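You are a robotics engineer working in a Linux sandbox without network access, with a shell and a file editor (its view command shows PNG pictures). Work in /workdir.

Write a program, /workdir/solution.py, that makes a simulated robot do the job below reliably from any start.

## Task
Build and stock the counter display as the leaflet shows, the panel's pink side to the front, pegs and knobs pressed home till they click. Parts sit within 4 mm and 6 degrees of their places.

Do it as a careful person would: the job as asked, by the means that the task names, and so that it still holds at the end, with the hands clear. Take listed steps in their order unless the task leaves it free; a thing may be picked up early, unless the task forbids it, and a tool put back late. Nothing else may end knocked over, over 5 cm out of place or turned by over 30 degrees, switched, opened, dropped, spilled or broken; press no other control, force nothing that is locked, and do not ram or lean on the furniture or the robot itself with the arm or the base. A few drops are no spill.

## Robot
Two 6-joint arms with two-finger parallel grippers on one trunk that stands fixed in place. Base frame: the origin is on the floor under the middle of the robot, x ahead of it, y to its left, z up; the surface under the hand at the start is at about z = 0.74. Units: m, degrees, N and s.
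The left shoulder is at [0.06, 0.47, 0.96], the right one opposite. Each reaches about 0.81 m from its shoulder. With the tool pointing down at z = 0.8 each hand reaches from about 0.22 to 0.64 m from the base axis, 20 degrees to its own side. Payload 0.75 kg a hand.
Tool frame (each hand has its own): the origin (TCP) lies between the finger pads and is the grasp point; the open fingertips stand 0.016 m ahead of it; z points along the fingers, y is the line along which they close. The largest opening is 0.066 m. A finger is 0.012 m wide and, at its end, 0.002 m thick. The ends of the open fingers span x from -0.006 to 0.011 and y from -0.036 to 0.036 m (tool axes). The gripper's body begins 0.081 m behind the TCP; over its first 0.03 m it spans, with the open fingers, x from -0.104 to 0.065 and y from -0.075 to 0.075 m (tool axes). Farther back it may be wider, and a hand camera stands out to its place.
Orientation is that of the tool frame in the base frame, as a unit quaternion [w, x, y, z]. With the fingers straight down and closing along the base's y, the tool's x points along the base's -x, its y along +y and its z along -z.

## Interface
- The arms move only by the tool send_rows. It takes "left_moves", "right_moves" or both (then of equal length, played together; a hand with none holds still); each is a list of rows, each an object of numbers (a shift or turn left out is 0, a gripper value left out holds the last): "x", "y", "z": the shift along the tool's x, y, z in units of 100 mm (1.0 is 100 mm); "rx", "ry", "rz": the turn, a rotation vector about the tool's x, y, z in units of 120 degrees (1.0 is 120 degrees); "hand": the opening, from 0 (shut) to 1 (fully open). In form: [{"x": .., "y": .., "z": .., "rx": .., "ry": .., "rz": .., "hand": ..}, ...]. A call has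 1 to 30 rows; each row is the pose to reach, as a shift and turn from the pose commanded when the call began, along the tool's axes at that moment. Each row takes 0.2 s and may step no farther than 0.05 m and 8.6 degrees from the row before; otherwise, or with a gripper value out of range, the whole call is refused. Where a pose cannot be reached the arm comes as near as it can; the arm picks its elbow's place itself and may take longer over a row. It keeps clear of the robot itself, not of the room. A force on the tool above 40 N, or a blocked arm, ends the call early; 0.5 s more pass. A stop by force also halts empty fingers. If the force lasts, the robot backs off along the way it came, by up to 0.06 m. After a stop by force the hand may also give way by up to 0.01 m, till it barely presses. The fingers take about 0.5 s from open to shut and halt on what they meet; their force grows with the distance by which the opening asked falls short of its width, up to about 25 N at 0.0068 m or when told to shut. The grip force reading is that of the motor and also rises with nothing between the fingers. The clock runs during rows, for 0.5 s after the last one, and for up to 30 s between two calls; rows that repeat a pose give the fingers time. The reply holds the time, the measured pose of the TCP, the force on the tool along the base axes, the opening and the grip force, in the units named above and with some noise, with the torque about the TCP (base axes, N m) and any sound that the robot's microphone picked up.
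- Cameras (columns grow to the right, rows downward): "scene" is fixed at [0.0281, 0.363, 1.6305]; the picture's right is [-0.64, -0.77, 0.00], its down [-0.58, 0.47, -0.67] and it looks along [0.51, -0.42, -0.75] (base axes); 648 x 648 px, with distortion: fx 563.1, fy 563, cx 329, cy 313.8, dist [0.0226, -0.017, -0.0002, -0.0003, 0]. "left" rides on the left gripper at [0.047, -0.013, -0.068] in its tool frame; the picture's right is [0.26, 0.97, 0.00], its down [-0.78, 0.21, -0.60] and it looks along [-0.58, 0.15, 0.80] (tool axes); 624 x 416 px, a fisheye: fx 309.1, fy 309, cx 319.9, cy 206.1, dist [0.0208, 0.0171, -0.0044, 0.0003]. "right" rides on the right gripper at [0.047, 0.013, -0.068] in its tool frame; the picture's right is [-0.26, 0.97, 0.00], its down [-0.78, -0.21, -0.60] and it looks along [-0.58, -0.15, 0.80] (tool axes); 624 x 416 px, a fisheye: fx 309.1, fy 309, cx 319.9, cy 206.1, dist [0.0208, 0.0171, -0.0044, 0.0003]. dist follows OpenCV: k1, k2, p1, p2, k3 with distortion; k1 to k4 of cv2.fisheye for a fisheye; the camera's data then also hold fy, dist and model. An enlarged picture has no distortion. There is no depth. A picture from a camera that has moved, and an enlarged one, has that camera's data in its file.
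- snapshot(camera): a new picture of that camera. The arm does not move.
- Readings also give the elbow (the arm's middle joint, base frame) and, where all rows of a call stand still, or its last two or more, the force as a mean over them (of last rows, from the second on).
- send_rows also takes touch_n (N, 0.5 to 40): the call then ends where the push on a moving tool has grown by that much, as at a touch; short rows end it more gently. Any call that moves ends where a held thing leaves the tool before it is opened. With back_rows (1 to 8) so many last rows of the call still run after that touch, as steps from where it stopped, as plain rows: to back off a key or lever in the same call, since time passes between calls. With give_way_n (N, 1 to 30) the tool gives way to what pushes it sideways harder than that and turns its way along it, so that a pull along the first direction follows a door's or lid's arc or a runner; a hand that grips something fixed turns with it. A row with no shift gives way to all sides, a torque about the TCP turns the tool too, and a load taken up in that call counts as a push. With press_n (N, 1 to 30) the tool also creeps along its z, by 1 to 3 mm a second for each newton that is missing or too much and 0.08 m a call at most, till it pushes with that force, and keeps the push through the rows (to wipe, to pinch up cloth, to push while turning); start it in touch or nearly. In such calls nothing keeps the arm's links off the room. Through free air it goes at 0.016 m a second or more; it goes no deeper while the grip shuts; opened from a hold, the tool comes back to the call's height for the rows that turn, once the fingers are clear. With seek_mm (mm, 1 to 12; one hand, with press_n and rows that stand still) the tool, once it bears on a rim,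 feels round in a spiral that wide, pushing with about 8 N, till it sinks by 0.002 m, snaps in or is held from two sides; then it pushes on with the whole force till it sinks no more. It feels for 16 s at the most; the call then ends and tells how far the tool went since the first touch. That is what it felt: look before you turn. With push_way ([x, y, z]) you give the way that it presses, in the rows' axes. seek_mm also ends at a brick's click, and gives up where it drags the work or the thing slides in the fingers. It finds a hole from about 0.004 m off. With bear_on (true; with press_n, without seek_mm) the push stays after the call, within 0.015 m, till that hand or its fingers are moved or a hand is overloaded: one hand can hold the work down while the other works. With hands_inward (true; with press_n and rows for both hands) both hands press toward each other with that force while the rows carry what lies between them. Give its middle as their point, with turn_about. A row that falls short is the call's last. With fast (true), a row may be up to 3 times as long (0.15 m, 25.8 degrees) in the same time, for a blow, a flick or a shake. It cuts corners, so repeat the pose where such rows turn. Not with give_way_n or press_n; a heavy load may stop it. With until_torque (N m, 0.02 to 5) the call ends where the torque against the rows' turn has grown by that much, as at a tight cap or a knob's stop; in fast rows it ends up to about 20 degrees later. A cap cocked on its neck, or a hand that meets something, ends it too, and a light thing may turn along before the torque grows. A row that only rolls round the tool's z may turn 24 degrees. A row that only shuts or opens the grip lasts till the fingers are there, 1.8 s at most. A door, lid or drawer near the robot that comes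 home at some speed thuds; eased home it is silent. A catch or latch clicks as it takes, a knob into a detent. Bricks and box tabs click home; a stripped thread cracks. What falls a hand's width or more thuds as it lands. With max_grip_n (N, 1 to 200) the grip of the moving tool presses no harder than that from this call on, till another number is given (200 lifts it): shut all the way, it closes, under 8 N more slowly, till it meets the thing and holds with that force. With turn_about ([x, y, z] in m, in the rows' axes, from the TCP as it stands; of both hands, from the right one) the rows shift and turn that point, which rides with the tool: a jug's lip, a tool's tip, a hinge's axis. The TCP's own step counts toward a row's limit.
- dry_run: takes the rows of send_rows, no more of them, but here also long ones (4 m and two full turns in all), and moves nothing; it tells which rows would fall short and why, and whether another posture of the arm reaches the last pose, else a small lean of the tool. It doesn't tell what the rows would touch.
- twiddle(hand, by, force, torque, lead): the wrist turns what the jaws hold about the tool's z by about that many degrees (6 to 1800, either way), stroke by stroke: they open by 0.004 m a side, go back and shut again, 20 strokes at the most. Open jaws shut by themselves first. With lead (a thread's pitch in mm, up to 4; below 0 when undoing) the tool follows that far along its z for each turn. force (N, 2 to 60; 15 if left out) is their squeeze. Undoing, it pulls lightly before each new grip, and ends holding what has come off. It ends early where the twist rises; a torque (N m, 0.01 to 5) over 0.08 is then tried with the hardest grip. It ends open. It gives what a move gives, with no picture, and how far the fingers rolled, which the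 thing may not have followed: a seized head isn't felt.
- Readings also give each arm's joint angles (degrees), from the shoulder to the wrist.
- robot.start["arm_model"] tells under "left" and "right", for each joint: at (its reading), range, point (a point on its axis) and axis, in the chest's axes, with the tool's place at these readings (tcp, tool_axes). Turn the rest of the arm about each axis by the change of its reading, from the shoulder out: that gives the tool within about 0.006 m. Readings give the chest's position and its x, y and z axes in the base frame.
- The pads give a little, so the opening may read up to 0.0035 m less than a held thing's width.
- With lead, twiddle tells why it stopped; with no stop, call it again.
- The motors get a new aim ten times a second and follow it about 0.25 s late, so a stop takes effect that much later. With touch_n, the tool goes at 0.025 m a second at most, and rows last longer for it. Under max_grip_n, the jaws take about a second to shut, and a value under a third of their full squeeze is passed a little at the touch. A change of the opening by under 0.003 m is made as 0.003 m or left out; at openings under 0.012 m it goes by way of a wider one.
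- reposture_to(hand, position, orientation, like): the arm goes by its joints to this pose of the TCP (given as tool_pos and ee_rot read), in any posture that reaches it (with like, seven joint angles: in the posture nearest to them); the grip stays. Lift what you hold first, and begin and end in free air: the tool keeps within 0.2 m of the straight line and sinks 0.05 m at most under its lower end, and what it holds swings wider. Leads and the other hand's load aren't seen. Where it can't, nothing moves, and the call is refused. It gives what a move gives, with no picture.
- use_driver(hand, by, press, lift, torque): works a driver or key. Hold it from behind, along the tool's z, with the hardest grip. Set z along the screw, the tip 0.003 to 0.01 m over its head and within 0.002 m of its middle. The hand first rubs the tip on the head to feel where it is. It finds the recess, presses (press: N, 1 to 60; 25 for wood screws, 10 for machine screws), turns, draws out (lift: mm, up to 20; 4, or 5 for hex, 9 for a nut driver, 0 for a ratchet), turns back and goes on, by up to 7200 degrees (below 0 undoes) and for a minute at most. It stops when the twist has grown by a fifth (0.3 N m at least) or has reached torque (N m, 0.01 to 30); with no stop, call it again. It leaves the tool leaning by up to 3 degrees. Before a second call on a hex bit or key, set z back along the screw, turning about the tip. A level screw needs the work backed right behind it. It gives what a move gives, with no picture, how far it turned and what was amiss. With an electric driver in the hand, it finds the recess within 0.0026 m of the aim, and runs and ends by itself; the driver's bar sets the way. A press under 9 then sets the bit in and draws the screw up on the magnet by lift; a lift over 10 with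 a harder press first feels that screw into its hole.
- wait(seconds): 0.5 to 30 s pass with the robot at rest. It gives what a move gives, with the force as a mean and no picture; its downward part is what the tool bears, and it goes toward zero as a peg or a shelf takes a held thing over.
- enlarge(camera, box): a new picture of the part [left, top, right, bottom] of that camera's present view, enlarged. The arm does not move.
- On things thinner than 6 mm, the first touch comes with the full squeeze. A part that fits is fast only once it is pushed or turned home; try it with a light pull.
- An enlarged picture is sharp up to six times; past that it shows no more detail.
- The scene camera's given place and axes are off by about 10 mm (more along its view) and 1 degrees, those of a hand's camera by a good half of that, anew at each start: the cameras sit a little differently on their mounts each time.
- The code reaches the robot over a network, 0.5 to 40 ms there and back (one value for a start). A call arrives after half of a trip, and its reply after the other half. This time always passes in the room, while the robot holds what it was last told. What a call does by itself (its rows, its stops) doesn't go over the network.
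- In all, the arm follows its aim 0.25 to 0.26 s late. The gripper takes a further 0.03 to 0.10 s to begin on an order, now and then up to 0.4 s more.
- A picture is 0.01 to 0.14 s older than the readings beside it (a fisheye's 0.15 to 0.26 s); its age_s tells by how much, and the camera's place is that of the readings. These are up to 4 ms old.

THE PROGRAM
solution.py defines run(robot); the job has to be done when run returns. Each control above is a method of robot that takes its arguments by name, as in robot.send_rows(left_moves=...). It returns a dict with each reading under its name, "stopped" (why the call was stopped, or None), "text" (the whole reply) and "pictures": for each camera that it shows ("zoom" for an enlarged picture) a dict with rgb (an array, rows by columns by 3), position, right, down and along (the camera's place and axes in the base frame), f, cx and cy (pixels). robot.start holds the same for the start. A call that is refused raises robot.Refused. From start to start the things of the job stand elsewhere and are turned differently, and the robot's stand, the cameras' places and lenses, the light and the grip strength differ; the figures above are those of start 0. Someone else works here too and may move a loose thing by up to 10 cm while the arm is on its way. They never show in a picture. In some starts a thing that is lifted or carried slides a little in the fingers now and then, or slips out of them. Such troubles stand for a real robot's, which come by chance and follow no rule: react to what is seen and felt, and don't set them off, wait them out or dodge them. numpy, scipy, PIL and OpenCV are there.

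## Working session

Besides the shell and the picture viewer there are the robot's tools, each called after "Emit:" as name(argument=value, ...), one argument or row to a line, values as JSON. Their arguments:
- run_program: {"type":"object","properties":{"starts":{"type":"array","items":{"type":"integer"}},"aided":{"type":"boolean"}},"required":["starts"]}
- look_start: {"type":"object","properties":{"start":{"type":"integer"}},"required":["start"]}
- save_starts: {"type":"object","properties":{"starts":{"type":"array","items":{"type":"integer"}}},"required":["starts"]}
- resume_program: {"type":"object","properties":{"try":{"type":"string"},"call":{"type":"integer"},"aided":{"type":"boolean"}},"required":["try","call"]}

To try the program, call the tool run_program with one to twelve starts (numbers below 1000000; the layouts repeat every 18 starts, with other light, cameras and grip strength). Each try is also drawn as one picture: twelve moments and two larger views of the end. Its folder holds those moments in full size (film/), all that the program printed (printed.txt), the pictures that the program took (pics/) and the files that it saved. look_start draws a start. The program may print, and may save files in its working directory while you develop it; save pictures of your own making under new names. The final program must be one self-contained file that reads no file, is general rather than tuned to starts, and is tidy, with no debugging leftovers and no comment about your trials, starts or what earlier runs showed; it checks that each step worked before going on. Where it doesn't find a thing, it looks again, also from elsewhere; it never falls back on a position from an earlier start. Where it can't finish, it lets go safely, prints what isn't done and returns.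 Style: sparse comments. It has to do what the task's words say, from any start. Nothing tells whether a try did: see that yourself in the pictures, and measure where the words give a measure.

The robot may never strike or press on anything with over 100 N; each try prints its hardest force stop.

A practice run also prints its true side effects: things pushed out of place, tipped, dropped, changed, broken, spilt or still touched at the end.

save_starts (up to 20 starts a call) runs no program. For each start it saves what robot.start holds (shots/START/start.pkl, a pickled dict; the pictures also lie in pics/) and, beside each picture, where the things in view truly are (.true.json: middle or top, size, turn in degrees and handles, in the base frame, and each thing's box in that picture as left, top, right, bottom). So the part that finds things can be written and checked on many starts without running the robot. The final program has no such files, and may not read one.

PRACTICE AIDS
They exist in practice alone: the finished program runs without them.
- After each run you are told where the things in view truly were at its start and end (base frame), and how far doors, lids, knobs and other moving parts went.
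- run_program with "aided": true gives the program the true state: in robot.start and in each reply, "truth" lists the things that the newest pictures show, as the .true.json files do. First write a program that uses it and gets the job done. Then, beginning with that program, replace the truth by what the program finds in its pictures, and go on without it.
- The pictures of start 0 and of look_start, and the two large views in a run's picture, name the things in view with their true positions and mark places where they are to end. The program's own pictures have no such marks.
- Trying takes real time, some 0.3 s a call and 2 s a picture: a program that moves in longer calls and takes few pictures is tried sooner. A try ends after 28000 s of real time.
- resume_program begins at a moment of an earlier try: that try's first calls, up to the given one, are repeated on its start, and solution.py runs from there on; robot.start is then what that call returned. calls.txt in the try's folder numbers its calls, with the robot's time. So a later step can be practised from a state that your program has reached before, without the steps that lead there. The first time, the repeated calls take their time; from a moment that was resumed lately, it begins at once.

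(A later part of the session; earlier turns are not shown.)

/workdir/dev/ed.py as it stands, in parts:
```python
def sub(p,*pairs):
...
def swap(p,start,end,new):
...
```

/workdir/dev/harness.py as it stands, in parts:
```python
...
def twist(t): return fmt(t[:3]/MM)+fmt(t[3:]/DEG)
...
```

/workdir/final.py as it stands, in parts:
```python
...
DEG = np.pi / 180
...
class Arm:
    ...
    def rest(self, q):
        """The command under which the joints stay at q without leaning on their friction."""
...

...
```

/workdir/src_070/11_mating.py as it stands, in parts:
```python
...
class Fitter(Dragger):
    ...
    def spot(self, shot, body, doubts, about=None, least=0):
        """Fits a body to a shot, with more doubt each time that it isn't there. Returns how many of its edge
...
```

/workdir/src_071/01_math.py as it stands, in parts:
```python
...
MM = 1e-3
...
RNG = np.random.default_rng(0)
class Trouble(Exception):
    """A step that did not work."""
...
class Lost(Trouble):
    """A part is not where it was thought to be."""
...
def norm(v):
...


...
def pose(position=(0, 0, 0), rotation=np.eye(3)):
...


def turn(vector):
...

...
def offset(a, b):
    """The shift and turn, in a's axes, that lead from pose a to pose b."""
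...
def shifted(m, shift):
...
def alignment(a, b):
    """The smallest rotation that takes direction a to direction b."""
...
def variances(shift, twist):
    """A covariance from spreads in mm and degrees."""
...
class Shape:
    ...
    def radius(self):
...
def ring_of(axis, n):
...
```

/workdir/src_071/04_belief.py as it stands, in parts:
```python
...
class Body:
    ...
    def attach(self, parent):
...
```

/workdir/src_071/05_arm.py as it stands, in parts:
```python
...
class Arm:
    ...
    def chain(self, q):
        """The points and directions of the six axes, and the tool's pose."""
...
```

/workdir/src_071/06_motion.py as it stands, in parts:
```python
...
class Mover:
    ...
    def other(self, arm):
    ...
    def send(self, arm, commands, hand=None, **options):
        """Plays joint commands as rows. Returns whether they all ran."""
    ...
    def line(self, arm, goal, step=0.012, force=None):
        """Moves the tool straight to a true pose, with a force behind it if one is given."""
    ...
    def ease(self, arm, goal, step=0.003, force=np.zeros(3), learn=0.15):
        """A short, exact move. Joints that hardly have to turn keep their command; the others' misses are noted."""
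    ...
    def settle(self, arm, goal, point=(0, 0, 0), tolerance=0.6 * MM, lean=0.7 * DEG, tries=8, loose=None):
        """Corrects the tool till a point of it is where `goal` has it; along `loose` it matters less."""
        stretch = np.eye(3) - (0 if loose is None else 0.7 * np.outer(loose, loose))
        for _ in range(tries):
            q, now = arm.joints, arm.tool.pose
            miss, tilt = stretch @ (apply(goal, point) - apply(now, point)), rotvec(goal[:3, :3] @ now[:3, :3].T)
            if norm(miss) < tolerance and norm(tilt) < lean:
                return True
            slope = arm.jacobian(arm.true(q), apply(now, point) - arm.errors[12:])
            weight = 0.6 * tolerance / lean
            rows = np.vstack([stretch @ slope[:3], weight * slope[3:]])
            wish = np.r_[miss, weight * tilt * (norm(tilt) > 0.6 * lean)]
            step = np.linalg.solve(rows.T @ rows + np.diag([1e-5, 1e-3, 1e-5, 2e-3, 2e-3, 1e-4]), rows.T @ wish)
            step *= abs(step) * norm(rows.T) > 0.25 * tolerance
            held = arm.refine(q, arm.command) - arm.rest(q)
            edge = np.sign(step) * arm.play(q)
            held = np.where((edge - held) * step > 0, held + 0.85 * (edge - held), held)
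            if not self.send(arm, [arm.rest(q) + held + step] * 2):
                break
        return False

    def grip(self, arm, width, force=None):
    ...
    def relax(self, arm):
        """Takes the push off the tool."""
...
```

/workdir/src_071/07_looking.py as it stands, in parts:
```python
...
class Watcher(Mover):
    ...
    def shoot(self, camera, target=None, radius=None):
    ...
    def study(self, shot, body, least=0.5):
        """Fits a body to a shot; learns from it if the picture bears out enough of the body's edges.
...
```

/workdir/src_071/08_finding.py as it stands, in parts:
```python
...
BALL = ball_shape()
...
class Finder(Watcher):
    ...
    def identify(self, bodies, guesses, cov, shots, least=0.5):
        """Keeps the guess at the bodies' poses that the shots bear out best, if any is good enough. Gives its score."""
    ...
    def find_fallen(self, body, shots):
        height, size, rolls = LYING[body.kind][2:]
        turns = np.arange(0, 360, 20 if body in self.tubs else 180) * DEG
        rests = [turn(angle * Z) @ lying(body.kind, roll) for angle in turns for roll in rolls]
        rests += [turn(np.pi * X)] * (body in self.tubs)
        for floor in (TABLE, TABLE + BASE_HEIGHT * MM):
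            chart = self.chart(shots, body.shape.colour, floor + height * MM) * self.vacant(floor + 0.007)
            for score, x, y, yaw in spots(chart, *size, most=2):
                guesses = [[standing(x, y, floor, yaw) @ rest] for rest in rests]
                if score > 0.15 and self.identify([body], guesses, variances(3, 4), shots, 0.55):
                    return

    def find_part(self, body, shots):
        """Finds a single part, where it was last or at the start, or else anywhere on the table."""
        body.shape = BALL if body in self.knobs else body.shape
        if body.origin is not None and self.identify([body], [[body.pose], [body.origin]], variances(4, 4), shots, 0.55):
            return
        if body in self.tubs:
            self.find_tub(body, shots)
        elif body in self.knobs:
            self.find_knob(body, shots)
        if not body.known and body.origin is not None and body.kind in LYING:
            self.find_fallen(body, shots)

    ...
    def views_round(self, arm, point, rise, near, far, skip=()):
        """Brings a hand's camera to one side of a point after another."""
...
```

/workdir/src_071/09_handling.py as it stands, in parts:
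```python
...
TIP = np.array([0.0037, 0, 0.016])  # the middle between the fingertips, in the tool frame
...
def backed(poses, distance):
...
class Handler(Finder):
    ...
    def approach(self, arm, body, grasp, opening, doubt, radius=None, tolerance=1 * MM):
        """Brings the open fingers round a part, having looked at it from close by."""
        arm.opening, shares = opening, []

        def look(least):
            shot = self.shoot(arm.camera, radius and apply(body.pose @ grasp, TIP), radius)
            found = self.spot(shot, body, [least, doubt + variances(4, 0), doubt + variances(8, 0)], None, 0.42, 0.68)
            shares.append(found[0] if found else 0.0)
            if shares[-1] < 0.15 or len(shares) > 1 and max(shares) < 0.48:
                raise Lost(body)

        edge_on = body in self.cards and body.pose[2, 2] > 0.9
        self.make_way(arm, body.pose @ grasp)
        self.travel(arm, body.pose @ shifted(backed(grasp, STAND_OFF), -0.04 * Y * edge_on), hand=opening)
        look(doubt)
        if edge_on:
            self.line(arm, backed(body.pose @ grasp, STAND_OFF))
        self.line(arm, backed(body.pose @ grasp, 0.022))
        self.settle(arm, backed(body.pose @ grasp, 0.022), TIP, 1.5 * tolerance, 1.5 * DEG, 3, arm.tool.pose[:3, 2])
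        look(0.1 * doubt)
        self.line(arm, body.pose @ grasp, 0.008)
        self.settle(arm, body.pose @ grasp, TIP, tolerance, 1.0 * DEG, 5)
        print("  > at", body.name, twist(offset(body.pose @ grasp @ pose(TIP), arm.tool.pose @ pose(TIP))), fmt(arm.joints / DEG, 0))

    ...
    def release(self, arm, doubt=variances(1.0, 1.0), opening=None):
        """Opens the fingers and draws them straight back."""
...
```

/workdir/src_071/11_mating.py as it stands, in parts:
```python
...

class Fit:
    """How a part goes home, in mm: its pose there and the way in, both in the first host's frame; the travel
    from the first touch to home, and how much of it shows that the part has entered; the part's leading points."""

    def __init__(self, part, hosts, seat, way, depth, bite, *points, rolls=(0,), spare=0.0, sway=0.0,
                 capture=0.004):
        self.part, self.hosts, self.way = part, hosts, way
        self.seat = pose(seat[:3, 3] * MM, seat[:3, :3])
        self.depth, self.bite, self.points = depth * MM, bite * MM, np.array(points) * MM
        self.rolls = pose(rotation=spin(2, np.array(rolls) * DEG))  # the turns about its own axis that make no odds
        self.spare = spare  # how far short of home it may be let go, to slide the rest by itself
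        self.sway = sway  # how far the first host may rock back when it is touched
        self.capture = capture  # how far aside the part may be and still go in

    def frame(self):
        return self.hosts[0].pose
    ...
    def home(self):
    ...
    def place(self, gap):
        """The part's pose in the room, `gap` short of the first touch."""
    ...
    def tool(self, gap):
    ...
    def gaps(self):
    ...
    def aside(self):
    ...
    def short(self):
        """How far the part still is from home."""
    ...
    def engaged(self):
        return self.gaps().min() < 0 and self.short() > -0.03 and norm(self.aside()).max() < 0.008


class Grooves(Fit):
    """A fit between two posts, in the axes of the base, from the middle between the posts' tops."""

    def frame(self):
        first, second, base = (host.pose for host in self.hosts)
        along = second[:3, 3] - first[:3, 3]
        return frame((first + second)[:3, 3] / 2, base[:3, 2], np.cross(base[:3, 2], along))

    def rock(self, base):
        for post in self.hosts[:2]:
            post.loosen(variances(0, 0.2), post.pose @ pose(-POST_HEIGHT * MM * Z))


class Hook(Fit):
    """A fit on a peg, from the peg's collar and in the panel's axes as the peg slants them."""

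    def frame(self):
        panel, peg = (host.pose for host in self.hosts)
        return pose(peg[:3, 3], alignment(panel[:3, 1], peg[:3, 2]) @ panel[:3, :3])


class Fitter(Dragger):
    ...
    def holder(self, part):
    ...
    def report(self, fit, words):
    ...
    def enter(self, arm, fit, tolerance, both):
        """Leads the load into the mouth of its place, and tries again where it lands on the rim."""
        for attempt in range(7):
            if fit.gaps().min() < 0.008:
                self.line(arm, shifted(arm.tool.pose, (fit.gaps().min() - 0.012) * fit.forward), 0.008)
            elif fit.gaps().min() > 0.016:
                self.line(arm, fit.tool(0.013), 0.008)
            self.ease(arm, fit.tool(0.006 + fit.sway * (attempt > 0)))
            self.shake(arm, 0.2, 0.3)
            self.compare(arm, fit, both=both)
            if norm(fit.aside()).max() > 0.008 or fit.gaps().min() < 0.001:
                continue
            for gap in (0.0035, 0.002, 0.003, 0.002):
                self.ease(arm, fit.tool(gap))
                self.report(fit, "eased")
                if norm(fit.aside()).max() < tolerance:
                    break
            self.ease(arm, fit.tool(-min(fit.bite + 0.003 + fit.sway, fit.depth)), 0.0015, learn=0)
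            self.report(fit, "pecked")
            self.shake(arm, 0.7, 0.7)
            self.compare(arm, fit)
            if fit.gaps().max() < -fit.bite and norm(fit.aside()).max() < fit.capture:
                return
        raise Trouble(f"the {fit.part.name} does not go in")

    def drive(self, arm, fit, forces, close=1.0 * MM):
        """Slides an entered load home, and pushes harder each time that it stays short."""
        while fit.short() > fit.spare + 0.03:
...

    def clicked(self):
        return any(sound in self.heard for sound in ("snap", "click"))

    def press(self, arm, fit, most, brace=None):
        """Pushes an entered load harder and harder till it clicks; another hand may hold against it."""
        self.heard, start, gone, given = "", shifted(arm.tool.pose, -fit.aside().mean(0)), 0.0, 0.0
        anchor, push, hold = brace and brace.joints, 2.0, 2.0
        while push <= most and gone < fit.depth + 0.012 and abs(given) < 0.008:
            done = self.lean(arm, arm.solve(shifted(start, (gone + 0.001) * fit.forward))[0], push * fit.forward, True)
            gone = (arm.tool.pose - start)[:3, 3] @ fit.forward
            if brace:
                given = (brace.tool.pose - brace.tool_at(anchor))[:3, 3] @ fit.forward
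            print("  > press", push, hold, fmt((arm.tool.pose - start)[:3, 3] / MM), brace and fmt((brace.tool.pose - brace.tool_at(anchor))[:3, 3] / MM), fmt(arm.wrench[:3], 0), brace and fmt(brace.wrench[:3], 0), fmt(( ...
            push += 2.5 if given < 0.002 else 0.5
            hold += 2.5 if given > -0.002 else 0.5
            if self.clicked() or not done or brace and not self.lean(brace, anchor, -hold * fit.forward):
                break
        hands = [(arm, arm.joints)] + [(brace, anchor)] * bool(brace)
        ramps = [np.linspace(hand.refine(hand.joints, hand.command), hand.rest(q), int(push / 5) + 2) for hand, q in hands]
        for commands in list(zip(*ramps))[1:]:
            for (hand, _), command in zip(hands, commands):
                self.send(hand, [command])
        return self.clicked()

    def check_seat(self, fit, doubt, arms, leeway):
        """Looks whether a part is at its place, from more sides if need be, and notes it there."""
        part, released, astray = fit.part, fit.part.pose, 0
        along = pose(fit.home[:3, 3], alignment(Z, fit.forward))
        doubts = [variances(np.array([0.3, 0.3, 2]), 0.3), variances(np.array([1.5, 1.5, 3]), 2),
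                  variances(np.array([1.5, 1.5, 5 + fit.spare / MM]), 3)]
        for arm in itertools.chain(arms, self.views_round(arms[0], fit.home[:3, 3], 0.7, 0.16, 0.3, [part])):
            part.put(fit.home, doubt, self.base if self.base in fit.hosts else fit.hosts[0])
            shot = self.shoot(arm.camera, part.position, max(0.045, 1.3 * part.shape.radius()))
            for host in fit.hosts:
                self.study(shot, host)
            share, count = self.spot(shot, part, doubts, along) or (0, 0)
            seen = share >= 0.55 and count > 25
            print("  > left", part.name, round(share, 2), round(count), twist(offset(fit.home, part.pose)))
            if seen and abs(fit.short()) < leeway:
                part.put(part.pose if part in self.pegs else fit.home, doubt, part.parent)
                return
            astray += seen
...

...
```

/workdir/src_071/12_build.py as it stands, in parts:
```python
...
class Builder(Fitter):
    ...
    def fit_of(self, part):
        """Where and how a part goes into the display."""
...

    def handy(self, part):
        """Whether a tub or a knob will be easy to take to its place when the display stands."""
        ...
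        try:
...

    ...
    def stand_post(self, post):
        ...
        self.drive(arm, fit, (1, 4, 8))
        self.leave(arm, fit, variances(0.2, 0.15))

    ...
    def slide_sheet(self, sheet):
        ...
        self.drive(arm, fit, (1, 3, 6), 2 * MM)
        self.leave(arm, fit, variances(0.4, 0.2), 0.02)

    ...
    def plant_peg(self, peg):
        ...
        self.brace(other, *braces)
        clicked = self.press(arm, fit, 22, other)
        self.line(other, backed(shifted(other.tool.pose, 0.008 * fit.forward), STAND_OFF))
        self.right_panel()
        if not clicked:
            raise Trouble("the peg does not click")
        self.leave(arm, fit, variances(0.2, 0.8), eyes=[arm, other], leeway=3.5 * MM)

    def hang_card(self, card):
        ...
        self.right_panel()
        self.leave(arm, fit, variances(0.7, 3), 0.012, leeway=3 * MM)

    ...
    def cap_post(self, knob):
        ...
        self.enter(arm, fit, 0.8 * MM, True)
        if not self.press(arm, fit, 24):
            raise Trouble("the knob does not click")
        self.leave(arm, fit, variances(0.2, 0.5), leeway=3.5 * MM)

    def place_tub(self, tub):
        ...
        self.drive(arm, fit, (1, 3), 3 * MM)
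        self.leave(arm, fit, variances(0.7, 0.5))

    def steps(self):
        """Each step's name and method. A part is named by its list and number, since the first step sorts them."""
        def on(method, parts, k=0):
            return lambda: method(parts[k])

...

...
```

```bash
cd /workdir && cat > /tmp/e.py <<'EOF'
from ed import *
sub('11_mating.py',
('''class Fit:
    """How a part''','''# For each kind of part: its play at its place (mm and degrees), and how far short of it it may be seen (mm).
SEATING = {"post": (0.2, 0.15, 2.5), "panel": (0.4, 0.2, 2.5), "header": (0.4, 0.2, 2.5), "peg": (0.2, 0.8, 3.5),
           "card": (0.7, 3, 3), "knob": (0.2, 0.5, 3.5), "tub": (0.7, 0.5, 2.5)}


class Fit:
    """How a part'''),
('''first host's frame; the travel
    from the first touch to home, and how much of it shows that the part has entered; the part's leading points."""

''','''first host's frame; the travel
    from the first touch to home, and how much of it shows that the part has entered; the part's leading points."""

    stray = 0.008  # how far aside a part may be seen and still count as being in its place's mouth
    overshoot = 3  # a part can't lie beyond a stop, so it may be seen so many times farther off that way

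'''),
('''        self.capture = capture  # how far aside the part may be and still go in
''','''        self.capture = capture  # how far aside the part may be and still go in
        self.clicked = False
'''),
('''        return self.gaps().min() < 0 and self.short() > -0.03 and norm(self.aside()).max() < 0.008
''','''        return self.gaps().min() < 0 and self.short() > -0.03 and norm(self.aside()).max() < self.stray

    def seated(self):
        return self.engaged() and -self.overshoot < self.short() / (SEATING[self.part.kind][2] * MM) < 1

    def note(self, place):
        """Notes the part as mounted at a pose."""
        carrier = self.hosts[-1 if self.hosts[-1].kind == "base" else 0]
        self.part.put(place, variances(*SEATING[self.part.kind][:2]), carrier)
'''),
('''between the posts' tops."""

''','''between the posts' tops."""

    stray = 0.02

'''),
('''as the peg slants them."""

''','''as the peg slants them."""

    overshoot = 1

'''),
('''        """Leads the load into the mouth of its place, and tries again where it lands on the rim."""
        for attempt in range(7):
''','''        """Leads the load into the mouth of its place. Where it lands on the rim, it is aimed to the other side."""
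        lead = np.zeros(3)
        for attempt in range(7):
'''),
('''                self.ease(arm, fit.tool(gap))
                self.report(fit, "eased")
                if norm(fit.aside()).max() < tolerance:
                    break
            self.ease(arm, fit.tool(-min(fit.bite + 0.003 + fit.sway, fit.depth)), 0.0015, learn=0)
''','''                self.ease(arm, shifted(fit.tool(gap), lead))
                self.report(fit, "eased")
                if norm(fit.aside() - lead).max() < tolerance:
                    break
            self.ease(arm, shifted(fit.tool(-min(fit.bite + 0.003 + fit.sway, fit.depth)), lead), 0.0015, learn=0)
'''),
('''            if fit.gaps().max() < -fit.bite and norm(fit.aside()).max() < fit.capture:
                return
''','''            if fit.gaps().max() < -fit.bite and norm(fit.aside()).max() < fit.capture:
                return
            lead = 0.7 * lead - 0.4 * fit.aside()[fit.gaps().argmax()] + 0.0003 * RNG.choice(ring_of(fit.forward, 8))
            lead *= min(1, 1.5 * tolerance / norm(lead))
            print("  > lead", fmt(lead / MM))
'''),
('''    def clicked(self):
        return any(sound in self.heard for sound in ("snap", "click"))

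''','''    def heard_click(self):
        return any(sound in self.heard for sound in ("snap", "click"))

'''),
('if self.clicked() or not done','if self.heard_click() or not done'),
('''        return self.clicked()
''','''        fit.clicked = self.heard_click()
'''))
swap('11_mating.py','    def check_seat',None,'''    def check_seat(self, fit, arms):
        """Looks whether a part is at its place, from more sides if need be, and notes it there."""
        part, released, astray = fit.part, fit.part.pose, 0
        along = pose(fit.home[:3, 3], alignment(Z, fit.forward))
        doubts = [variances(np.array([0.3, 0.3, 2]), 0.3), variances(np.array([1.5, 1.5, 3]), 2),
                  variances(np.array([1.5, 1.5, 5 + fit.spare / MM]), 3)]
        others = () if fit.clicked else self.views_round(arms[0], fit.home[:3, 3], 0.7, 0.16, 0.3, [part])
        for arm in itertools.chain(arms, others):
            fit.note(fit.home)
            shot = self.shoot(arm.camera, part.position, max(0.045, 1.3 * part.shape.radius()))
            for host in fit.hosts:
                self.study(shot, host)
            share, count = self.spot(shot, part, doubts, along) or (0, 0)
            seen = share >= 0.55 and count > 25
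            print("  > left", part.name, round(share, 2), round(count), twist(offset(fit.home, part.pose)))
            if seen and fit.seated():
                return fit.note(part.pose if part in self.pegs else fit.home)
            astray += seen
            if astray == 2 and not fit.clicked:
                part.attach(None)
                raise Trouble(f"the {part.name} is not home")
        if fit.clicked:
            return fit.note(fit.home)
        part.put(released, variances(1, 1))
        raise Lost(part)

    def leave(self, arm, fit, opening=None, eyes=None):
        """Lets go of a part at its place, and checks that it stays there."""
        arm.way_out = None
        self.relax(arm)
        self.release(arm, opening=opening)
        self.check_seat(fit, eyes or [self.other(arm), arm])
''')
sub('12_build.py',
('self.leave(arm, fit, variances(0.2, 0.15))','self.leave(arm, fit)'),
('self.leave(arm, fit, variances(0.4, 0.2), 0.02)','self.leave(arm, fit, 0.02)'),
('clicked = self.press(arm, fit, 22, other)','self.press(arm, fit, 22, other)'),
('        if not clicked:','        if not fit.clicked:'),
('self.leave(arm, fit, variances(0.2, 0.8), eyes=[arm, other], leeway=3.5 * MM)','self.leave(arm, fit, eyes=[arm, other])'),
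('self.leave(arm, fit, variances(0.7, 3), 0.012, leeway=3 * MM)','self.leave(arm, fit, 0.012)'),
('''        if not self.press(arm, fit, 24):
''','''        self.press(arm, fit, 24)
        if not fit.clicked:
'''),
('self.leave(arm, fit, variances(0.2, 0.5), leeway=3.5 * MM)','self.leave(arm, fit)'),
('self.leave(arm, fit, variances(0.7, 0.5))','self.leave(arm, fit)'),
('''    def handy(self, part):''','''    def haunts(self, part):
        return super().haunts(part) + [self.fit_of(part).home]

    def handy(self, part):'''),
('''    def steps(self):''','''    def mount(self, method, part):
        """Does a part's step, unless the part slipped away at it and has been found at its place."""
        fit = self.fit_of(part)
        if fit.seated() and not self.holder(part) and part not in self.pegs + self.knobs:
            fit.note(fit.home)
        else:
            method(part)

    def steps(self):'''),
('return lambda: method(parts[k])','return lambda: self.mount(method, parts[k])'))
sub('08_finding.py',
('''        rests += [turn(np.pi * X)] * (body in self.tubs)
''','''        rests += [turn(np.pi * X), pose(TUB_HEIGHT * MM * Z)] * (body in self.tubs)
'''),
('''    def find_part(self, body, shots):
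        """Finds a single part, where it was last or at the start, or else anywhere on the table."""
        body.shape = BALL if body in self.knobs else body.shape
        if body.origin is not None and self.identify([body], [[body.pose], [body.origin]], variances(4, 4), shots, 0.55):
            return
''','''    def haunts(self, body):
        """The poses at which a lost part is looked for first."""
        return [body.pose, body.origin]

    def find_part(self, body, shots):
        """Finds a single part, where it is likely to be, or else anywhere on the table."""
        body.shape = BALL if body in self.knobs else body.shape
        if body.origin is not None:
            if self.identify([body], [[place] for place in self.haunts(body)], variances(4, 4), shots, 0.55):
                return
'''))
EOF
./py /tmp/e.py; python3 /tmp/at.py 071 2>&1 | tail -30; cat /tmp/at.py; grep -n "def ring_of" -A6 src/01_math.py; grep -n "RNG" src/01_math.py
```

```text
tub 109 median 0.8 1.6(70t59) 2.0(71t54) 2.1(70t66) 2.6(71t57) 5.7(71t63) 7.0(70t57)
base 49 median 0.8 1.0(70t53) 1.5(70t62) 1.9(70t56) 2.2(70t64) 3.7(70t61) 4.3(70t52)
post 51 median 0.8 1.1(71t55) 1.2(71t68) 1.3(71t70) 2.2(70t57) 2.6(71t72) 3.3(70t64)
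panel 31 median 0.9 1.2(71t54) 1.2(71t70) 1.3(71t53) 2.6(70t51) 2.6(70t62) 3.2(70t51)
peg 77 median 0.7 1.0(71t55) 1.7(71t58) 2.1(71t67) 2.2(71t53) 2.5(70t62) 4.3(70t62)
card 81 median 0.8 1.7(70t54) 2.8(71t57) 3.4(71t65) 3.4(71t55) 3.4(70t60) 12.8(70t62)
header 21 median 0.9 1.2(71t67) 1.2(70t56) 1.7(70t59) 1.8(71t57) 4.5(70t64) 11.3(71t67)
knob 59 median 0.7 1.3(71t57) 1.4(70t66) 1.6(71t57) 1.6(70t59) 1.7(71t67) 3.9(71t72)
import re,glob,sys,collections,numpy as np
d=collections.defaultdict(list)
for f in sorted(glob.glob('/workdir/runs/07*/log.txt')):
    for l in open(f):
        m=re.search(r'> at (.*?) \[(.*?)\]\[(.*?)\]',l)
        if m: d[m[1].split()[-1]].append((np.linalg.norm([float(x) for x in m[2].split()]),f[14:25]))
for k,v in d.items():
    v.sort();print(k,len(v),'median %.1f'%v[len(v)//2][0],' '.join('%.1f(%s)'%(a,b[1:3]+b[-3:]) for a,b in v[-6:]))
284:def ring_of(axis, n):
285-    a = unit(np.cross(axis, X if abs(axis[0]) < 0.8 else Y))
286-    angles = (np.arange(n) * 2 * np.pi / n)[:, None]
287-    return a * np.cos(angles) + np.cross(axis, a) * np.sin(angles)
288-
17:RNG = np.random.default_rng(0)
```

```bash
cd /workdir && cat src/10_base.py
```

```text
# ---------------------------------------------------------------- bringing the base within reach

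WORK = np.array([0.34, 0.012, -90 * DEG])  # where both arms reach all of the display
DRAG, DRAG_RADIUS = 13.0, 0.094  # the table's friction on the base, and its mean lever
LATTICE = np.array([0.015, 0.015, 7.5 * DEG])
# For tubs and knobs: the opening, the thickness, and the ways to set them down (tilts and height), the better first.
TUB = 0.056, 0.041, (((0,), TUB_HEIGHT), ((-90, 90), 21))
KNOB = 0.042, 0.0275, (((0,), KNOB_FLAT), ((-93, 93), 13.7))


def round_grasps(centre, beyond, most):
    """Grasps across a round thing, leaned from its axis by up to `most` degrees. The fingertips reach
    `beyond` the point of its axis at the height `centre`."""
    azimuth, tilt = grid(np.arange(0, 180, 12) * DEG, np.arange(-most, most + 1, 10) * DEG).T
    ways = leaning(azimuth, tilt)
    return pinches((centre * Z + beyond * ways) * MM, heading(azimuth + np.pi / 2), ways)


def steepness(body, grasps):
    """A bonus for grasps that come from above, and along a round thing's axis."""
    return -(body.pose @ grasps)[:, 2, 2] - 0.5 * grasps[:, 2, 2] - 1.5


def base_handles():
    """Pinches on the walls of the wells and sockets: a tool pose in the base's frame, the wall's thickness, a toll."""
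    walls = [((u, WELL_V, -7.5), Y, 31, (-36, -20, 0, 20, 36), 0) for u in (-37.5, 37.5)]
    walls += [((u, -68.5, -7.5), X, 13, (-36, -20, 0, 20, 36), 0) for u in WELLS[::2]]
    walls += [((u, SOCKET_V, -4.5), Y, 15.3, (-18, 18), 4) for u in (-157.4, 157.4)]
    for point, along, width, tilts, toll in walls:
        for tilt in np.array(tilts) * DEG:
            for grasp in pinches((np.array([point]) - along * point[2] * np.sin(tilt) * (0.5 if toll else 1)) * MM,
                                 np.cross(along, Z), along * np.sin(tilt) - Z * np.cos(tilt)):
                yield grasp, width * MM, toll + 3 * (1 - np.cos(tilt))


def base_pose(state):
    return pose(state * [1, 1, 0] + (TABLE + BASE_HEIGHT * MM) * Z, spin(2, state[..., 2]))


def state_of(place):
    return np.r_[place[:2, 3], bearing(place[:3, 0])]


def drag_wrench(move, lever):
    """The force and the torque at a handle, `lever` away from the middle, for a move (x, y, yaw) of the base."""
    scale = DRAG / norm(move * [1, 1, DRAG_RADIUS])[..., None]
    force = scale * move * [1, 1, 0]
    return force, scale * move * [0, 0, DRAG_RADIUS ** 2] - np.cross(lever * [1, 1, 0], force)


@contextlib.contextmanager
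def hidden(bodies):
    """Leaves the bodies out of what is known of the room for a while."""
    for body in bodies:
        body.known = False
    try:
        yield
    finally:
        for body in bodies:
            body.known = True


class Dragger(Handler):
    """Clears the way, and slides and turns the base to where it can be built on."""

    base_brought = False

    def base_state(self):
        return state_of(self.base.pose)

    def mounted(self):
        return [body for body in self.things if body.rides_on(self.base)]

    def base_lattice(self):
        """The cells, states and room of the free places for the base; the first is where it stands."""
        cells = grid(np.arange(-26, 12), np.arange(-16, 17), np.arange(48))
        cells = cells[np.argsort(cells.any(1), kind="stable")]
        states = self.base_state() + cells * LATTICE
        inside = (abs(states[:, :2] - (0.5, -0.05)) < (0.2, 0.16)).all(1) | (abs(cells[:, :2]) < 2).all(1)
        cells, states = cells[inside], states[inside]
        rim = np.array([(u, v, -30) for u, v in grid(np.linspace(-165, 165, 23), np.linspace(-75, 75, 11))
                        if abs(u) == 165 or abs(v) == 75]) * MM
        flat = grid(MAP_X, MAP_Y, [TABLE + 0.004])[:, None]
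        chart = self.gaps(flat, 0.0, [self.base, *self.tubs, *self.knobs, *self.mounted()], floor=-1).reshape(len(MAP_X), -1)
        room = []
        for some in np.array_split(states, 40):
            at = ((apply(base_pose(some), rim)[..., :2] - (MAP_X[0], MAP_Y[0])) / CELL).astype(np.float32)
            room += list(cv2.remap(chart.astype(np.float32), at[..., 1], at[..., 0], cv2.INTER_LINEAR).min(1))
        free = np.array(room) > min(0.012, room[0] - 0.002)
        return cells[free], states[free], np.array(room)[free]

    def base_way(self, pinch_torque):
        """The cheapest chain of strokes (arm, grasp, wall, states) that brings the base to its place."""
        cells, states, room = self.base_lattice()
        moves = np.array([m for m in grid(*[(-1, 0, 1)] * 3) if m.any()])
        lengths = norm(moves * [1, 1, 0.8]).astype(np.float32)
        index = np.full((60, 60, 48), len(cells))
        index[tuple(cells.T)] = np.arange(len(cells))
        after = np.array([index[tuple(((cells + m) % index.shape).T)] for m in moves])
        options, tolls, torques = [], [], []
        others = [body for body in self.things + self.fixtures if body not in self.mounted()]
        for arm, (grasp, wall, toll) in itertools.product(self.arms, base_handles()):
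            hand = arm.hand_beads(wall + 0.013)
            near = apply(self.base.pose @ np.array([grasp, backed(grasp, STAND_OFF)]), hand[:, :3])
            if arm.load or self.gaps(near, hand[:, 3], others, floor=-1).min() < 0.008:
                continue
            tools = base_pose(states) @ grasp
            fits = (arm.solve(tools)[1] > 0.1) & (apply(tools, arm.palm[-8:, :3])[..., 0].min(1) > PLATFORM_X + 0.01)
            fits[fits] = arm.solve(backed(tools[fits], STAND_OFF))[1] > 0.04
            if fits.any():
                lever = spin(2, states[0, 2] + np.arange(48) * LATTICE[2]) @ grasp[:3, 3]
                torque = abs(drag_wrench(moves[:, None] * LATTICE, lever)[1][..., 2])
                options.append((arm, grasp, wall))
                torques.append(np.where(torque < pinch_torque, 2 * torque, np.inf))
                tolls.append(np.where(fits, 1 + 0.02 / np.clip(room, 0.003, 0.05) + toll, np.inf))
        if not options:
            return None
        tolls, torques = np.array(tolls, np.float32), np.array(torques, np.float32)
        away = norm(np.column_stack([states[:, :2] - WORK[:2], wrap(states[:, 2] - WORK[2])]) / LATTICE)
        barred = np.column_stack([np.where(np.isinf(tolls), tolls, 0), np.full(len(options), np.inf, np.float32)])
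        left = barred + np.r_[np.where(away < 1.8, 8 * away, np.inf), 0].astype(np.float32)
        for _ in range(150):
            before = left.copy()
            for m, length in enumerate(lengths):
                onward = length * (tolls + torques[:, m, cells[:, 2]]) + left[:, after[m]]
                np.minimum(left[:, :-1], onward, out=left[:, :-1])
            np.minimum(left, left.min(0) + barred + 18, out=left)
            if (before == left).all():
                break
        strokes, node = [], 0
        while np.isfinite(left[:, node].min()):
            k = left[:, node].argmin()
            way = [states[node]]
            while True:
                onward = lengths * (tolls[k, node] + torques[k, :, cells[node, 2]]) + left[k, after[:, node]]
                if onward.min() > left[k, node] + 1e-3:
                    break
                way.append(way[-1] + moves[onward.argmin()] * LATTICE)
                node = after[onward.argmin(), node]
            if away[node] < 1.8 and left[:, node].min() > 8 * away[node] - 1e-3:
                goal = np.r_[WORK[:2], way[-1][2] + wrap(WORK[2] - way[-1][2])]
                return strokes + [(*options[k], np.array(way[:max(1, len(way) - 1)] + [goal]))]
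            strokes.append((*options[k], np.array(way)))

    def free_places(self, body, swept=None):
        """Some places on the table near a loose part that are free, and off the way whose distance `swept` tells."""
        places = grid(np.arange(0.26, 0.47, 0.02), np.arange(-0.54, 0.39, 0.02), [TABLE + 0.004])
        room = self.gaps(places[:, None], 0.0, [body], most=0.07, floor=-1)
        room = np.minimum(room, swept(places) - 0.01) if swept else room
        places = places[room > min(0.06, room.max() - 0.01)]
        before_pegs = np.array([apply(peg.pose, -0.13 * Z) for peg in self.pegs])
        places = places[np.argsort(norm(places - body.position) + 0.3 * (cdist(places, before_pegs).min(1) < 0.07))[:48:6]]
        return places - 0.004 * Z

    def set_aside(self, body, swept=None, choose=None):
        """Stands a tub or a knob at a free place or, failing that, lays it there on its side, or as it lay."""
        tub, choose = body in self.tubs, choose or self.choose_with_room
        opening, thickness, rests = TUB if tub else KNOB
        self.orient(body)
        grasps = round_grasps(-18, 0, 50 if body.pose[2, 2] > 0.9 else 160) if tub else round_grasps(-1.5, 4, 160)
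        unrolled = pose(rotation=spin(2, np.pi / 2 - bearing(grasps[:, :3, 1]))) @ grasps
        ways = [([pose(height * MM * Z, spin(1, tilt * DEG)) for tilt in tilts], unrolled) for tilts, height in rests]
        for rests, held in ways + [([pose((body.position[2] - TABLE) * Z, body.pose[:3, :3])], grasps)]:
            targets = np.array([standing(*place, yaw) @ rest for place in self.free_places(body, swept)
                                for yaw in np.arange(0, 360, 30) * DEG for rest in rests])
            with contextlib.suppress(NoHold):
                arm, grasp, k = choose(body, grasps, steepness(body, grasps), opening, 0.045 * Z, targets, 0.04 * Z, held)
                self.approach(arm, body, grasp, opening, variances(2.5, 0), 0.04)
                self.clasp(arm, body, grasp, thickness)
                self.lift(arm, 0.045 * Z)
                targets = targets @ held[k] @ inv(grasp)
                nearness = -2 * norm(targets[:, :3, 3] - body.position)
                return self.set_down(arm, self.best_target(arm, targets, 0.04 * Z, nearness))
        raise NoHold(f"no way to move the {body.name}")

    def lay_down(self, arm):
        """Puts the load on the table or, if it can't lie there, back where it was taken from."""
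        part, rests = arm.load, []
        if part.kind in LYING:
            rolls = range(0, 360, 30) if part.kind in ("peg", "tub") else LYING[part.kind][4]
            rests = [lying(part.kind, roll) for roll in rolls]
        if part.kind in ("tub", "knob"):
            rests += [pose((TUB_HEIGHT if part.kind == "tub" else KNOB_FLAT) * MM * Z)]
        if part.kind == "knob":
            rests += [pose(13.7 * MM * Z, spin(1, 93 * DEG) @ spin(2, roll * DEG)) for roll in range(0, 360, 30)]
        targets = np.array([pose(place, spin(2, yaw)) @ rest for place in self.free_places(part)
                            for yaw in np.arange(0, 360, 30) * DEG for rest in rests] + [part.origin])
        room = self.gaps(apply(targets, part.beads[:, :3]), 0.0, [part], floor=-1)
        bonus = np.r_[np.where(room > 0.015, targets[:, 2, 2], -np.inf)[:-1], -9]
        self.set_down(arm, self.best_target(arm, targets, 0.04 * Z, bonus))
        part.lost = True

    def loose_parts(self):
        return [body for body in self.tubs + self.knobs if body.known and not body.parent]

    def choose_with_room(self, part, grasps, bonus, opening, lift, *rest):
        """Chooses a grasp, and first moves loose parts aside if they leave none."""
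        with contextlib.suppress(NoHold):
            return self.choose(part, grasps, bonus, opening, lift, *rest)
        loose = [body for body in self.loose_parts() if body is not part]
        with hidden(loose):
            arm, grasp, _ = self.choose(part, grasps, bonus, opening, lift, *rest)
        centres, radii = arm.beads(arm.solve(self.pick_stations(part, grasp, lift))[0], opening)

        def swept(points):
            return np.min([cdist(points + 0.02 * Z, station) - radii for station in centres], (0, 2))

        for body in loose:
            if swept(body.position[None] - 0.03 * Z)[0] < 0.035:
                self.set_aside(body, swept, self.choose)
        return self.choose(part, grasps, bonus, opening, lift, *rest)

    def stroke(self, arm, grasp, wall, states):
        """Pinches a wall of the base and leads the base through the states, as long as it follows."""
        self.approach(arm, self.base, grasp, wall + 0.013, level(2, 1))
        self.clasp(arm, self.base, grasp, wall + 0.002)
        self.base.attach(None)
        arm.load, aimed = None, states[0]
        states[1:-1] = (states[:-2] + 2 * states[1:-1] + states[2:]) / 4
        for leg in np.array_split(states[1:], int(np.ceil((len(states) - 1) / 3))) + [states[-1:]] * 2:
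            now = self.base_state()
            now[2] = aimed[2] + wrap(now[2] - aimed[2])
            slid = state_of(inv(base_pose(now)) @ arm.tool.pose @ inv(grasp))
            if abs(slid[2]) > 14 * DEG or arm.width < 0.6 * wall or norm((now - states[-1]) / LATTICE) < 0.4:
                break
            held, way = standing(*slid[:2], 0, slid[2]) @ grasp, np.vstack([now, leg])
            way = np.array([np.interp(np.arange(0, len(leg) + 0.1, 0.5), range(len(way)), column) for column in way.T]).T
            places, aimed = base_pose(way[1:]), leg[-1]
            wrench = np.hstack(drag_wrench(np.diff(way, axis=0), (places @ held - places)[:, :3, 3])) - [0, 0, 1.5, 0, 0, 0]
            went = self.follow(arm, arm.solve(places @ held)[0], wrench)
            place = base_pose(state_of(arm.tool.pose @ inv(held)))
            self.base.put(place, level(2.5, 7, 0.3, 0.5), about=pose(apply(place @ grasp, TIP)))
            seen = self.sight(arm.camera, self.base) > 0.5
            print("LEG", went, seen, np.round((self.base_state() - aimed)[:2] / MM), round(wrap(self.base_state() - aimed)[2] / DEG, 1), np.round(slid / [MM, MM, DEG], 1), arm.width, arm.wrench[:3])
            if not (went and seen):
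                break
        self.relax(arm)
        self.release(arm)
        self.base.loosen(level(2, 2))
        if self.sight(arm.camera, self.base) < 0.5:
            raise Lost(self.base)

    def base_placed(self, leniency=1):
        miss = self.base_state() - WORK
        return norm(miss[:2]) < 0.013 * leniency and abs(wrap(miss[2])) < 4 * DEG * leniency

    def bring_base(self):
        for _ in range(20):
            if self.base_placed():
                self.base_brought = True
                return
            strokes = self.base_way(0.4) or self.base_way(0.9)
            if not strokes:
                break
            places = base_pose(np.vstack([stroke[-1] for stroke in strokes]))

            def swept(points):
                return self.base.shape.distance(apply(inv(places), points)).min(0)

            in_way = [body for body in self.loose_parts() if swept(body.position[None] - 0.01 * Z)[0] < 0.045]
            if in_way:
                self.set_aside(in_way[RNG.integers(len(in_way))], swept)
            else:
                self.stroke(*strokes[0])
        raise NoHold("no way to bring the base within reach")
```

```bash
cd /workdir && cat > /tmp/e.py <<'EOF'
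from ed import *
sub('06_motion.py',
('''        """Corrects the tool till a point of it is where `goal` has it; along `loose` it matters less."""
        stretch = np.eye(3) - (0 if loose is None else 0.7 * np.outer(loose, loose))
        for _ in range(tries):
''','''        """Corrects the tool till a point of it is where `goal` has it; along `loose` it matters less.
        Gives up where that makes things worse. Returns the distance that is left."""
        stretch, best = np.eye(3) - (0 if loose is None else 0.7 * np.outer(loose, loose)), np.inf
        for done in itertools.count():
'''),
('''            if norm(miss) < tolerance and norm(tilt) < lean:
                return True
''','''            best = min(best, norm(miss))
            if norm(miss) < tolerance and norm(tilt) < lean or done == tries or norm(miss) > 2 * best + 0.002:
                return norm(miss)
'''),
('''            if not self.send(arm, [arm.rest(q) + held + step] * 2):
                break
        return False
''','''            if not self.send(arm, [arm.rest(q) + held + step] * 2):
                return np.inf
'''))
sub('09_handling.py',
('''        self.settle(arm, body.pose @ grasp, TIP, tolerance, 1.0 * DEG, 5)
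        print("  > at"''','''        if self.settle(arm, body.pose @ grasp, TIP, tolerance, 1.0 * DEG, 5) > 3 * tolerance:
            print("  > again", body.name, twist(offset(body.pose @ grasp @ pose(TIP), arm.tool.pose @ pose(TIP))), fmt(arm.joints / DEG, 0))
            self.line(arm, backed(body.pose @ grasp, 0.022))
            self.line(arm, body.pose @ grasp, 0.008)
            self.settle(arm, body.pose @ grasp, TIP, tolerance, 1.0 * DEG, 1)
        print("  > at"'''))
EOF
./py /tmp/e.py; grep -n "settle(" src/*.py; cat dev/mk.py; ./py mk.py /workdir/final.py; ./py lint.py /workdir/final.py
```

```text
src/06_motion.py:246:    def settle(self, arm, goal, point=(0, 0, 0), tolerance=0.6 * MM, lean=0.7 * DEG, tries=8, loose=None):
src/09_handling.py:108:        self.settle(arm, backed(body.pose @ grasp, 0.022), TIP, 1.5 * tolerance, 1.5 * DEG, 3, arm.tool.pose[:3, 2])
src/09_handling.py:111:        if self.settle(arm, body.pose @ grasp, TIP, tolerance, 1.0 * DEG, 5) > 3 * tolerance:
src/09_handling.py:115:            self.settle(arm, body.pose @ grasp, TIP, tolerance, 1.0 * DEG, 1)
src/09_handling.py:127:            self.settle(arm, body.pose @ shifted(grasp, shift), TIP, 0.6 * MM, 1.0 * DEG, 5)
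"""concatenates src into the self-contained program"""
import glob,re,sys
s=''.join(open(f).read() for f in sorted(glob.glob('/workdir/src/*.py')))
def cut(pattern,n=None):
    global s
    s,k=re.subn(pattern,'',s)
    assert k and (n is None or k==n),(pattern,k)
cut(r'    def report\(self.*\n.*\n\n',1)
cut(r' *print\("(  >|LEG|GRASP).*\n')
cut(r' *self\.report\(.*\n')
cut(r' *self\.index = keep\n',1)
cut(r' *sight\.good = good\n',1)
assert s.count('good.sum(), twist, sight')==1
s=s.replace('good.sum(), twist, sight','good.sum()')
compile(s,'solution.py','exec')
assert not re.search(r'\bfmt\(|\btwist\(|peek|report',s)
open(sys.argv[1],'w').write(s)
print(len(s.splitlines()),'lines',len(s),'chars; longest',max(map(len,s.splitlines())))
2848 lines 145379 chars; longest 136
unknown attrs [('Refused', 1067), ('Refused', 2819), ('Refused', 2826), ('Refused', 2832), ('enlarge', 1221), ('equations', 160), ('reposture_to', 1065), ('send_rows', 1032), ('snapshot', 1221), ('start', 919), ('start', 1203), ('stop', 645)]
never read ['rays', 'run']
unused globals ['run']
rock unused {'base'}
long [219, 393, 1004, 1005, 1050, 1519, 1677, 1686, 1859, 1969, 2272, 2384, 2691, 2729]
```

```bash
cd /workdir && sed -n 1,40p src/01_math.py; cat src/05_arm.py; grep -n "rays" src/*.py
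```

```text
"""Builds and stocks the counter display with two arms, guided by its own pictures."""
import contextlib
import copy
import functools
import itertools

import cv2
import numpy as np
from scipy.spatial import ConvexHull
from scipy.spatial.distance import cdist
from scipy.spatial.transform import Rotation

MM = 1e-3
DEG = np.pi / 180
X, Y, Z = np.eye(3)
TABLE = 0.74
RNG = np.random.default_rng(0)


class Trouble(Exception):
    """A step that did not work."""


class NoHold(Trouble):
    """No grasp suits a part."""


class Lost(Trouble):
    """A part is not where it was thought to be."""

    def __init__(self, body):
        super().__init__(f"the {body.name} is not where it was")
        body.lost = True


# ---------------------------------------------------------------- geometry

def unit(v):
    v = np.asarray(v, float)
    return v / np.maximum(np.linalg.norm(v, axis=-1, keepdims=True), 1e-12)

# ---------------------------------------------------------------- an arm

UPPER, FOREARM, HAND = np.array([0.05955, 0, 0.3]), 0.3, 0.2
LIMITS = np.array([[-170, -100, 12, -165, 10, -170], [170, 68, 170, 165, 122, 170]]) * DEG
SAG = np.array([0, 1.44, 0.7, 5, 3.2, 5]) * DEG
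FRICTION = np.array([0.13, 0.47, 0.35, 0.15, 0.2, 0.18]) * DEG
LOAD_FRICTION = np.array([0, 0.66, 0.1, 0, 0, 0]) * DEG
STIFFNESS = np.array([200, 200, 400, 56, 88, 56])
WANDER = variances(0.5, 0.12)
OPENING = 0.066
FINGER = finger_beads()


def leeway(q):
    """How far joints are from their limits, and from folding the gripper against the forearm."""
    folded = np.maximum(103 * DEG - q[..., 4], 100 * DEG - abs(q[..., 5]))
    return np.minimum(np.minimum(q - LIMITS[0], LIMITS[1] - q).min(-1), folded)


class Arm:
    """Kinematics and their errors. Joint angles are the motors' own unless they are called true."""

    def __init__(self, belief, side, start):
        self.belief, self.side, self.sign = belief, side, 1 if side == "left" else -1
        self.mirror = np.array([self.sign, 1, 1, self.sign, 1, self.sign])
        self.shoulder = np.add(start["arm_model"][side]["point"][1], start["chest position"])
        self.slot = belief.enrol(self, 15)
        self.errors = np.zeros(15)  # each joint's offset, its give under weight, and the shoulder's shift
        belief.reset(self.slot, np.diag(np.r_[np.array([0.9, 0.4, 0.4, 3, 1.5, 3, 0, 0.3, 0.5, 4, 4, 4]) * DEG,
                                              [5 * MM] * 3] ** 2))
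        self.palm = palm_beads(self.sign)
        self.load, self.held_width, self.opening, self.way_out = None, 0.0, OPENING, None
        self.read(start)
        self.command = self.flange(self.joints)
        self.drift, self.stick = np.zeros(6), np.zeros(6)  # what is learnt of the joints' sag and friction
        self.calls = np.inf  # since the commanded pose was last known for sure
        self.tool, self.camera = Body(belief, side + " tool"), Body(belief, side)
        self.tool.put(self.pose, WANDER, self)
        self.mount = inv(self.command) @ camera_pose(start["pictures"][side])
        self.camera.put(self.tool.pose @ self.mount, variances(np.array([4.5, 4.5, 9]), 0.45), self.tool)

    def read(self, reply):
        w, x, y, z = reply[self.side + "_ee_rot"]
        reading = pose(reply[self.side + "_tool_pos"], Rotation.from_quat([x, y, z, w]).as_matrix())
        angles = np.delete(reply[self.side + "_joint angles"], 2) * DEG * self.mirror
        reading[:3, :3] = between(reading, self.flange(angles), [0.4])[0, :3, :3]
        self.joints = self.refine(angles, reading)
        self.width = reply[self.side + "_grip_width"]
        self.wrench = np.r_[reply[self.side + "_wrist_force"], reply[self.side + "_torque"]]

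    def refine(self, joints, reading):
        """The joints near the given ones that lead to a pose that was read."""
        for _ in range(2):
            now = self.flange(joints)
            miss = np.r_[(reading - now)[:3, 3], rotvec(reading[:3, :3] @ now[:3, :3].T)]
            slope = self.jacobian(joints)
            joints = joints + np.linalg.solve(slope.T @ slope + 1e-5 * np.eye(6), slope.T @ miss)
        return joints

    def chain(self, q):
        """The points and directions of the six axes, and the tool's pose."""
        r1 = spin(2, -q[..., 0])
        r2 = r1 @ spin(1, q[..., 1])
        r3 = r2 @ spin(1, q[..., 2])
        r5 = r3 @ spin(2, -q[..., 3]) @ spin(1, q[..., 4])
        elbow = self.shoulder + r2 @ UPPER
        wrist = elbow + FOREARM * r3[..., 2]
        shoulder = np.broadcast_to(self.shoulder, elbow.shape)
        points = np.stack([shoulder, shoulder, elbow, wrist, wrist, wrist], -2)
        axes = np.stack([-r1[..., 2], r1[..., 1], r1[..., 1], -r3[..., 2], r5[..., 1], -r5[..., 2]], -2)
        return points, axes, pose(wrist + HAND * r5[..., 2], r5 @ spin(2, -q[..., 5]))

    def flange(self, q):
        return self.chain(q)[2]

    def jacobian(self, q, point=None):
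        points, axes, tool = self.chain(q)
        return np.vstack([np.cross(axes, (tool[:3, 3] if point is None else point) - points).T, axes.T])

    def weight(self, q):
        """The torque of the arm's own weight about each joint, in a measure of its own."""
        points, axes, tool = self.chain(q)
        masses = (points[..., 2, :], 1.0, 2), (points[..., 3, :], 0.7, 5), (apply(tool, (-0.012, 0, -0.12)), 1.0, 6)
        return sum(mass * (np.arange(6) < n) * (axes * np.cross(at[..., None, :] - points, -Z)).sum(-1)
                   for at, mass, n in masses)

    def true(self, q):
        return q + self.errors[:6] + self.errors[6:12] * self.weight(q)

    @property
    def pose(self):
        return shifted(self.flange(self.true(self.joints)), self.errors[12:])

    def slope(self):
        rows = np.zeros((6, len(self.belief.cov)))
        turns = self.jacobian(self.true(self.joints), -self.errors[12:])
        rows[:, self.slot] = np.hstack([turns, turns * self.weight(self.joints), np.eye(6, 3)])
        return rows

    def correct(self, step):
        self.errors = self.errors + step

    def wander(self, since):
        """Lets the part of the tool's error that no joint explains change with the way gone."""
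        keep = np.exp(-abs(self.joints - since).sum() / 1.2)
        self.belief.rewrite(self.tool.slot, keep * np.eye(len(self.belief.cov))[self.tool.slot])
        self.tool.local = nudge(keep * offset(np.eye(4), self.tool.local))
        self.tool.loosen((1 - keep ** 2) * WANDER)

    def tool_at(self, q):
        return shifted(self.flange(self.true(q)), self.errors[12:]) @ self.tool.local

    def solve(self, goal):
        """The joints that bring the tool to its true poses, and the slack (reachable if positive)."""
        goal = goal @ inv(self.tool.local)
        way = goal[..., :3, 3] - HAND * goal[..., :3, 2] - self.shoulder - self.errors[12:]
        upper, crank, span = norm(UPPER), np.arctan2(UPPER[0], UPPER[2]), norm(way)
        bend = np.arccos(np.clip((span ** 2 - upper ** 2 - FOREARM ** 2) / (2 * upper * FOREARM), -1, 1))
        q1, q3 = -bearing(way), bend + crank
        q2 = np.arctan2(norm(way[..., :2]), way[..., 2]) - crank \
            - np.arctan2(FOREARM * np.sin(bend), upper + FOREARM * np.cos(bend))
        r = spin(1, -q2 - q3) @ spin(2, q1) @ goal[..., :3, :3]
        true = np.stack([q1, q2, q3, -bearing(r[..., :2, 2]), np.arccos(np.clip(r[..., 2, 2], -1, 1)),
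                         -np.arctan2(r[..., 2, 1], -r[..., 2, 0])], -1)
        q = 2 * true - self.true(true)
        return q, np.minimum(leeway(q), (upper + FOREARM - 0.002 - span) / 0.06)

    def play(self, q):
        return FRICTION + self.stick + LOAD_FRICTION * abs(self.weight(q))

    def rest(self, q):
        """The command under which the joints stay at q without leaning on their friction."""
        return q - SAG * self.weight(q) + self.drift

    def give(self, q, force):
        """What the command has to add for the tool to push with a force, and a torque if one follows it."""
        return self.jacobian(q)[:len(force)].T @ force / STIFFNESS

    def guess_command(self):
        """Takes the commanded pose to be what the motors' torques tell."""
        self.command, self.calls = self.flange(self.rest(self.joints) - self.give(self.joints, self.wrench)), np.inf

    def hand_beads(self, width):
        finger = FINGER + [0, width / 2, 0, 0]
        return np.vstack([finger, finger * [1, -1, 1, 1], self.palm])

    def beads(self, q, width=None, load=None):
        """Centres and radii of spheres that fill the arm and, if given, spheres that ride on the tool."""
        points, _, tool = self.chain(self.true(q))
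        hand = self.hand_beads(self.width if width is None else width)
        hand = hand if load is None else np.vstack([hand, load])
        shoulder, elbow, wrist = (points[..., k:k + 1, :] for k in (1, 2, 3))
        links = [shoulder + np.linspace(0, 1, 5)[:, None] * (elbow - shoulder),
                 elbow + np.linspace(0.12, 0.9, 8)[:, None] * (wrist - elbow)]
        centres = np.concatenate(links + [apply(tool @ self.tool.local, hand[:, :3])], -2)
        return centres + self.errors[12:], np.r_[0.07, 0.06, 0.06, 0.065, 0.05, [0.038] * 8, hand[:, 3]]

    def load_beads(self):
        if self.load:
            return np.column_stack([apply(self.load.local, self.load.beads[:, :3]), self.load.beads[:, 3]])
src/01_math.py:109:    return pose(position, np.stack(np.broadcast_arrays(np.cross(y, z), y, z), -1))
src/03_vision.py:28:    """One picture with its lens; points and rays are in the camera's own axes."""
src/03_vision.py:65:    def rays(self, pixels):
```

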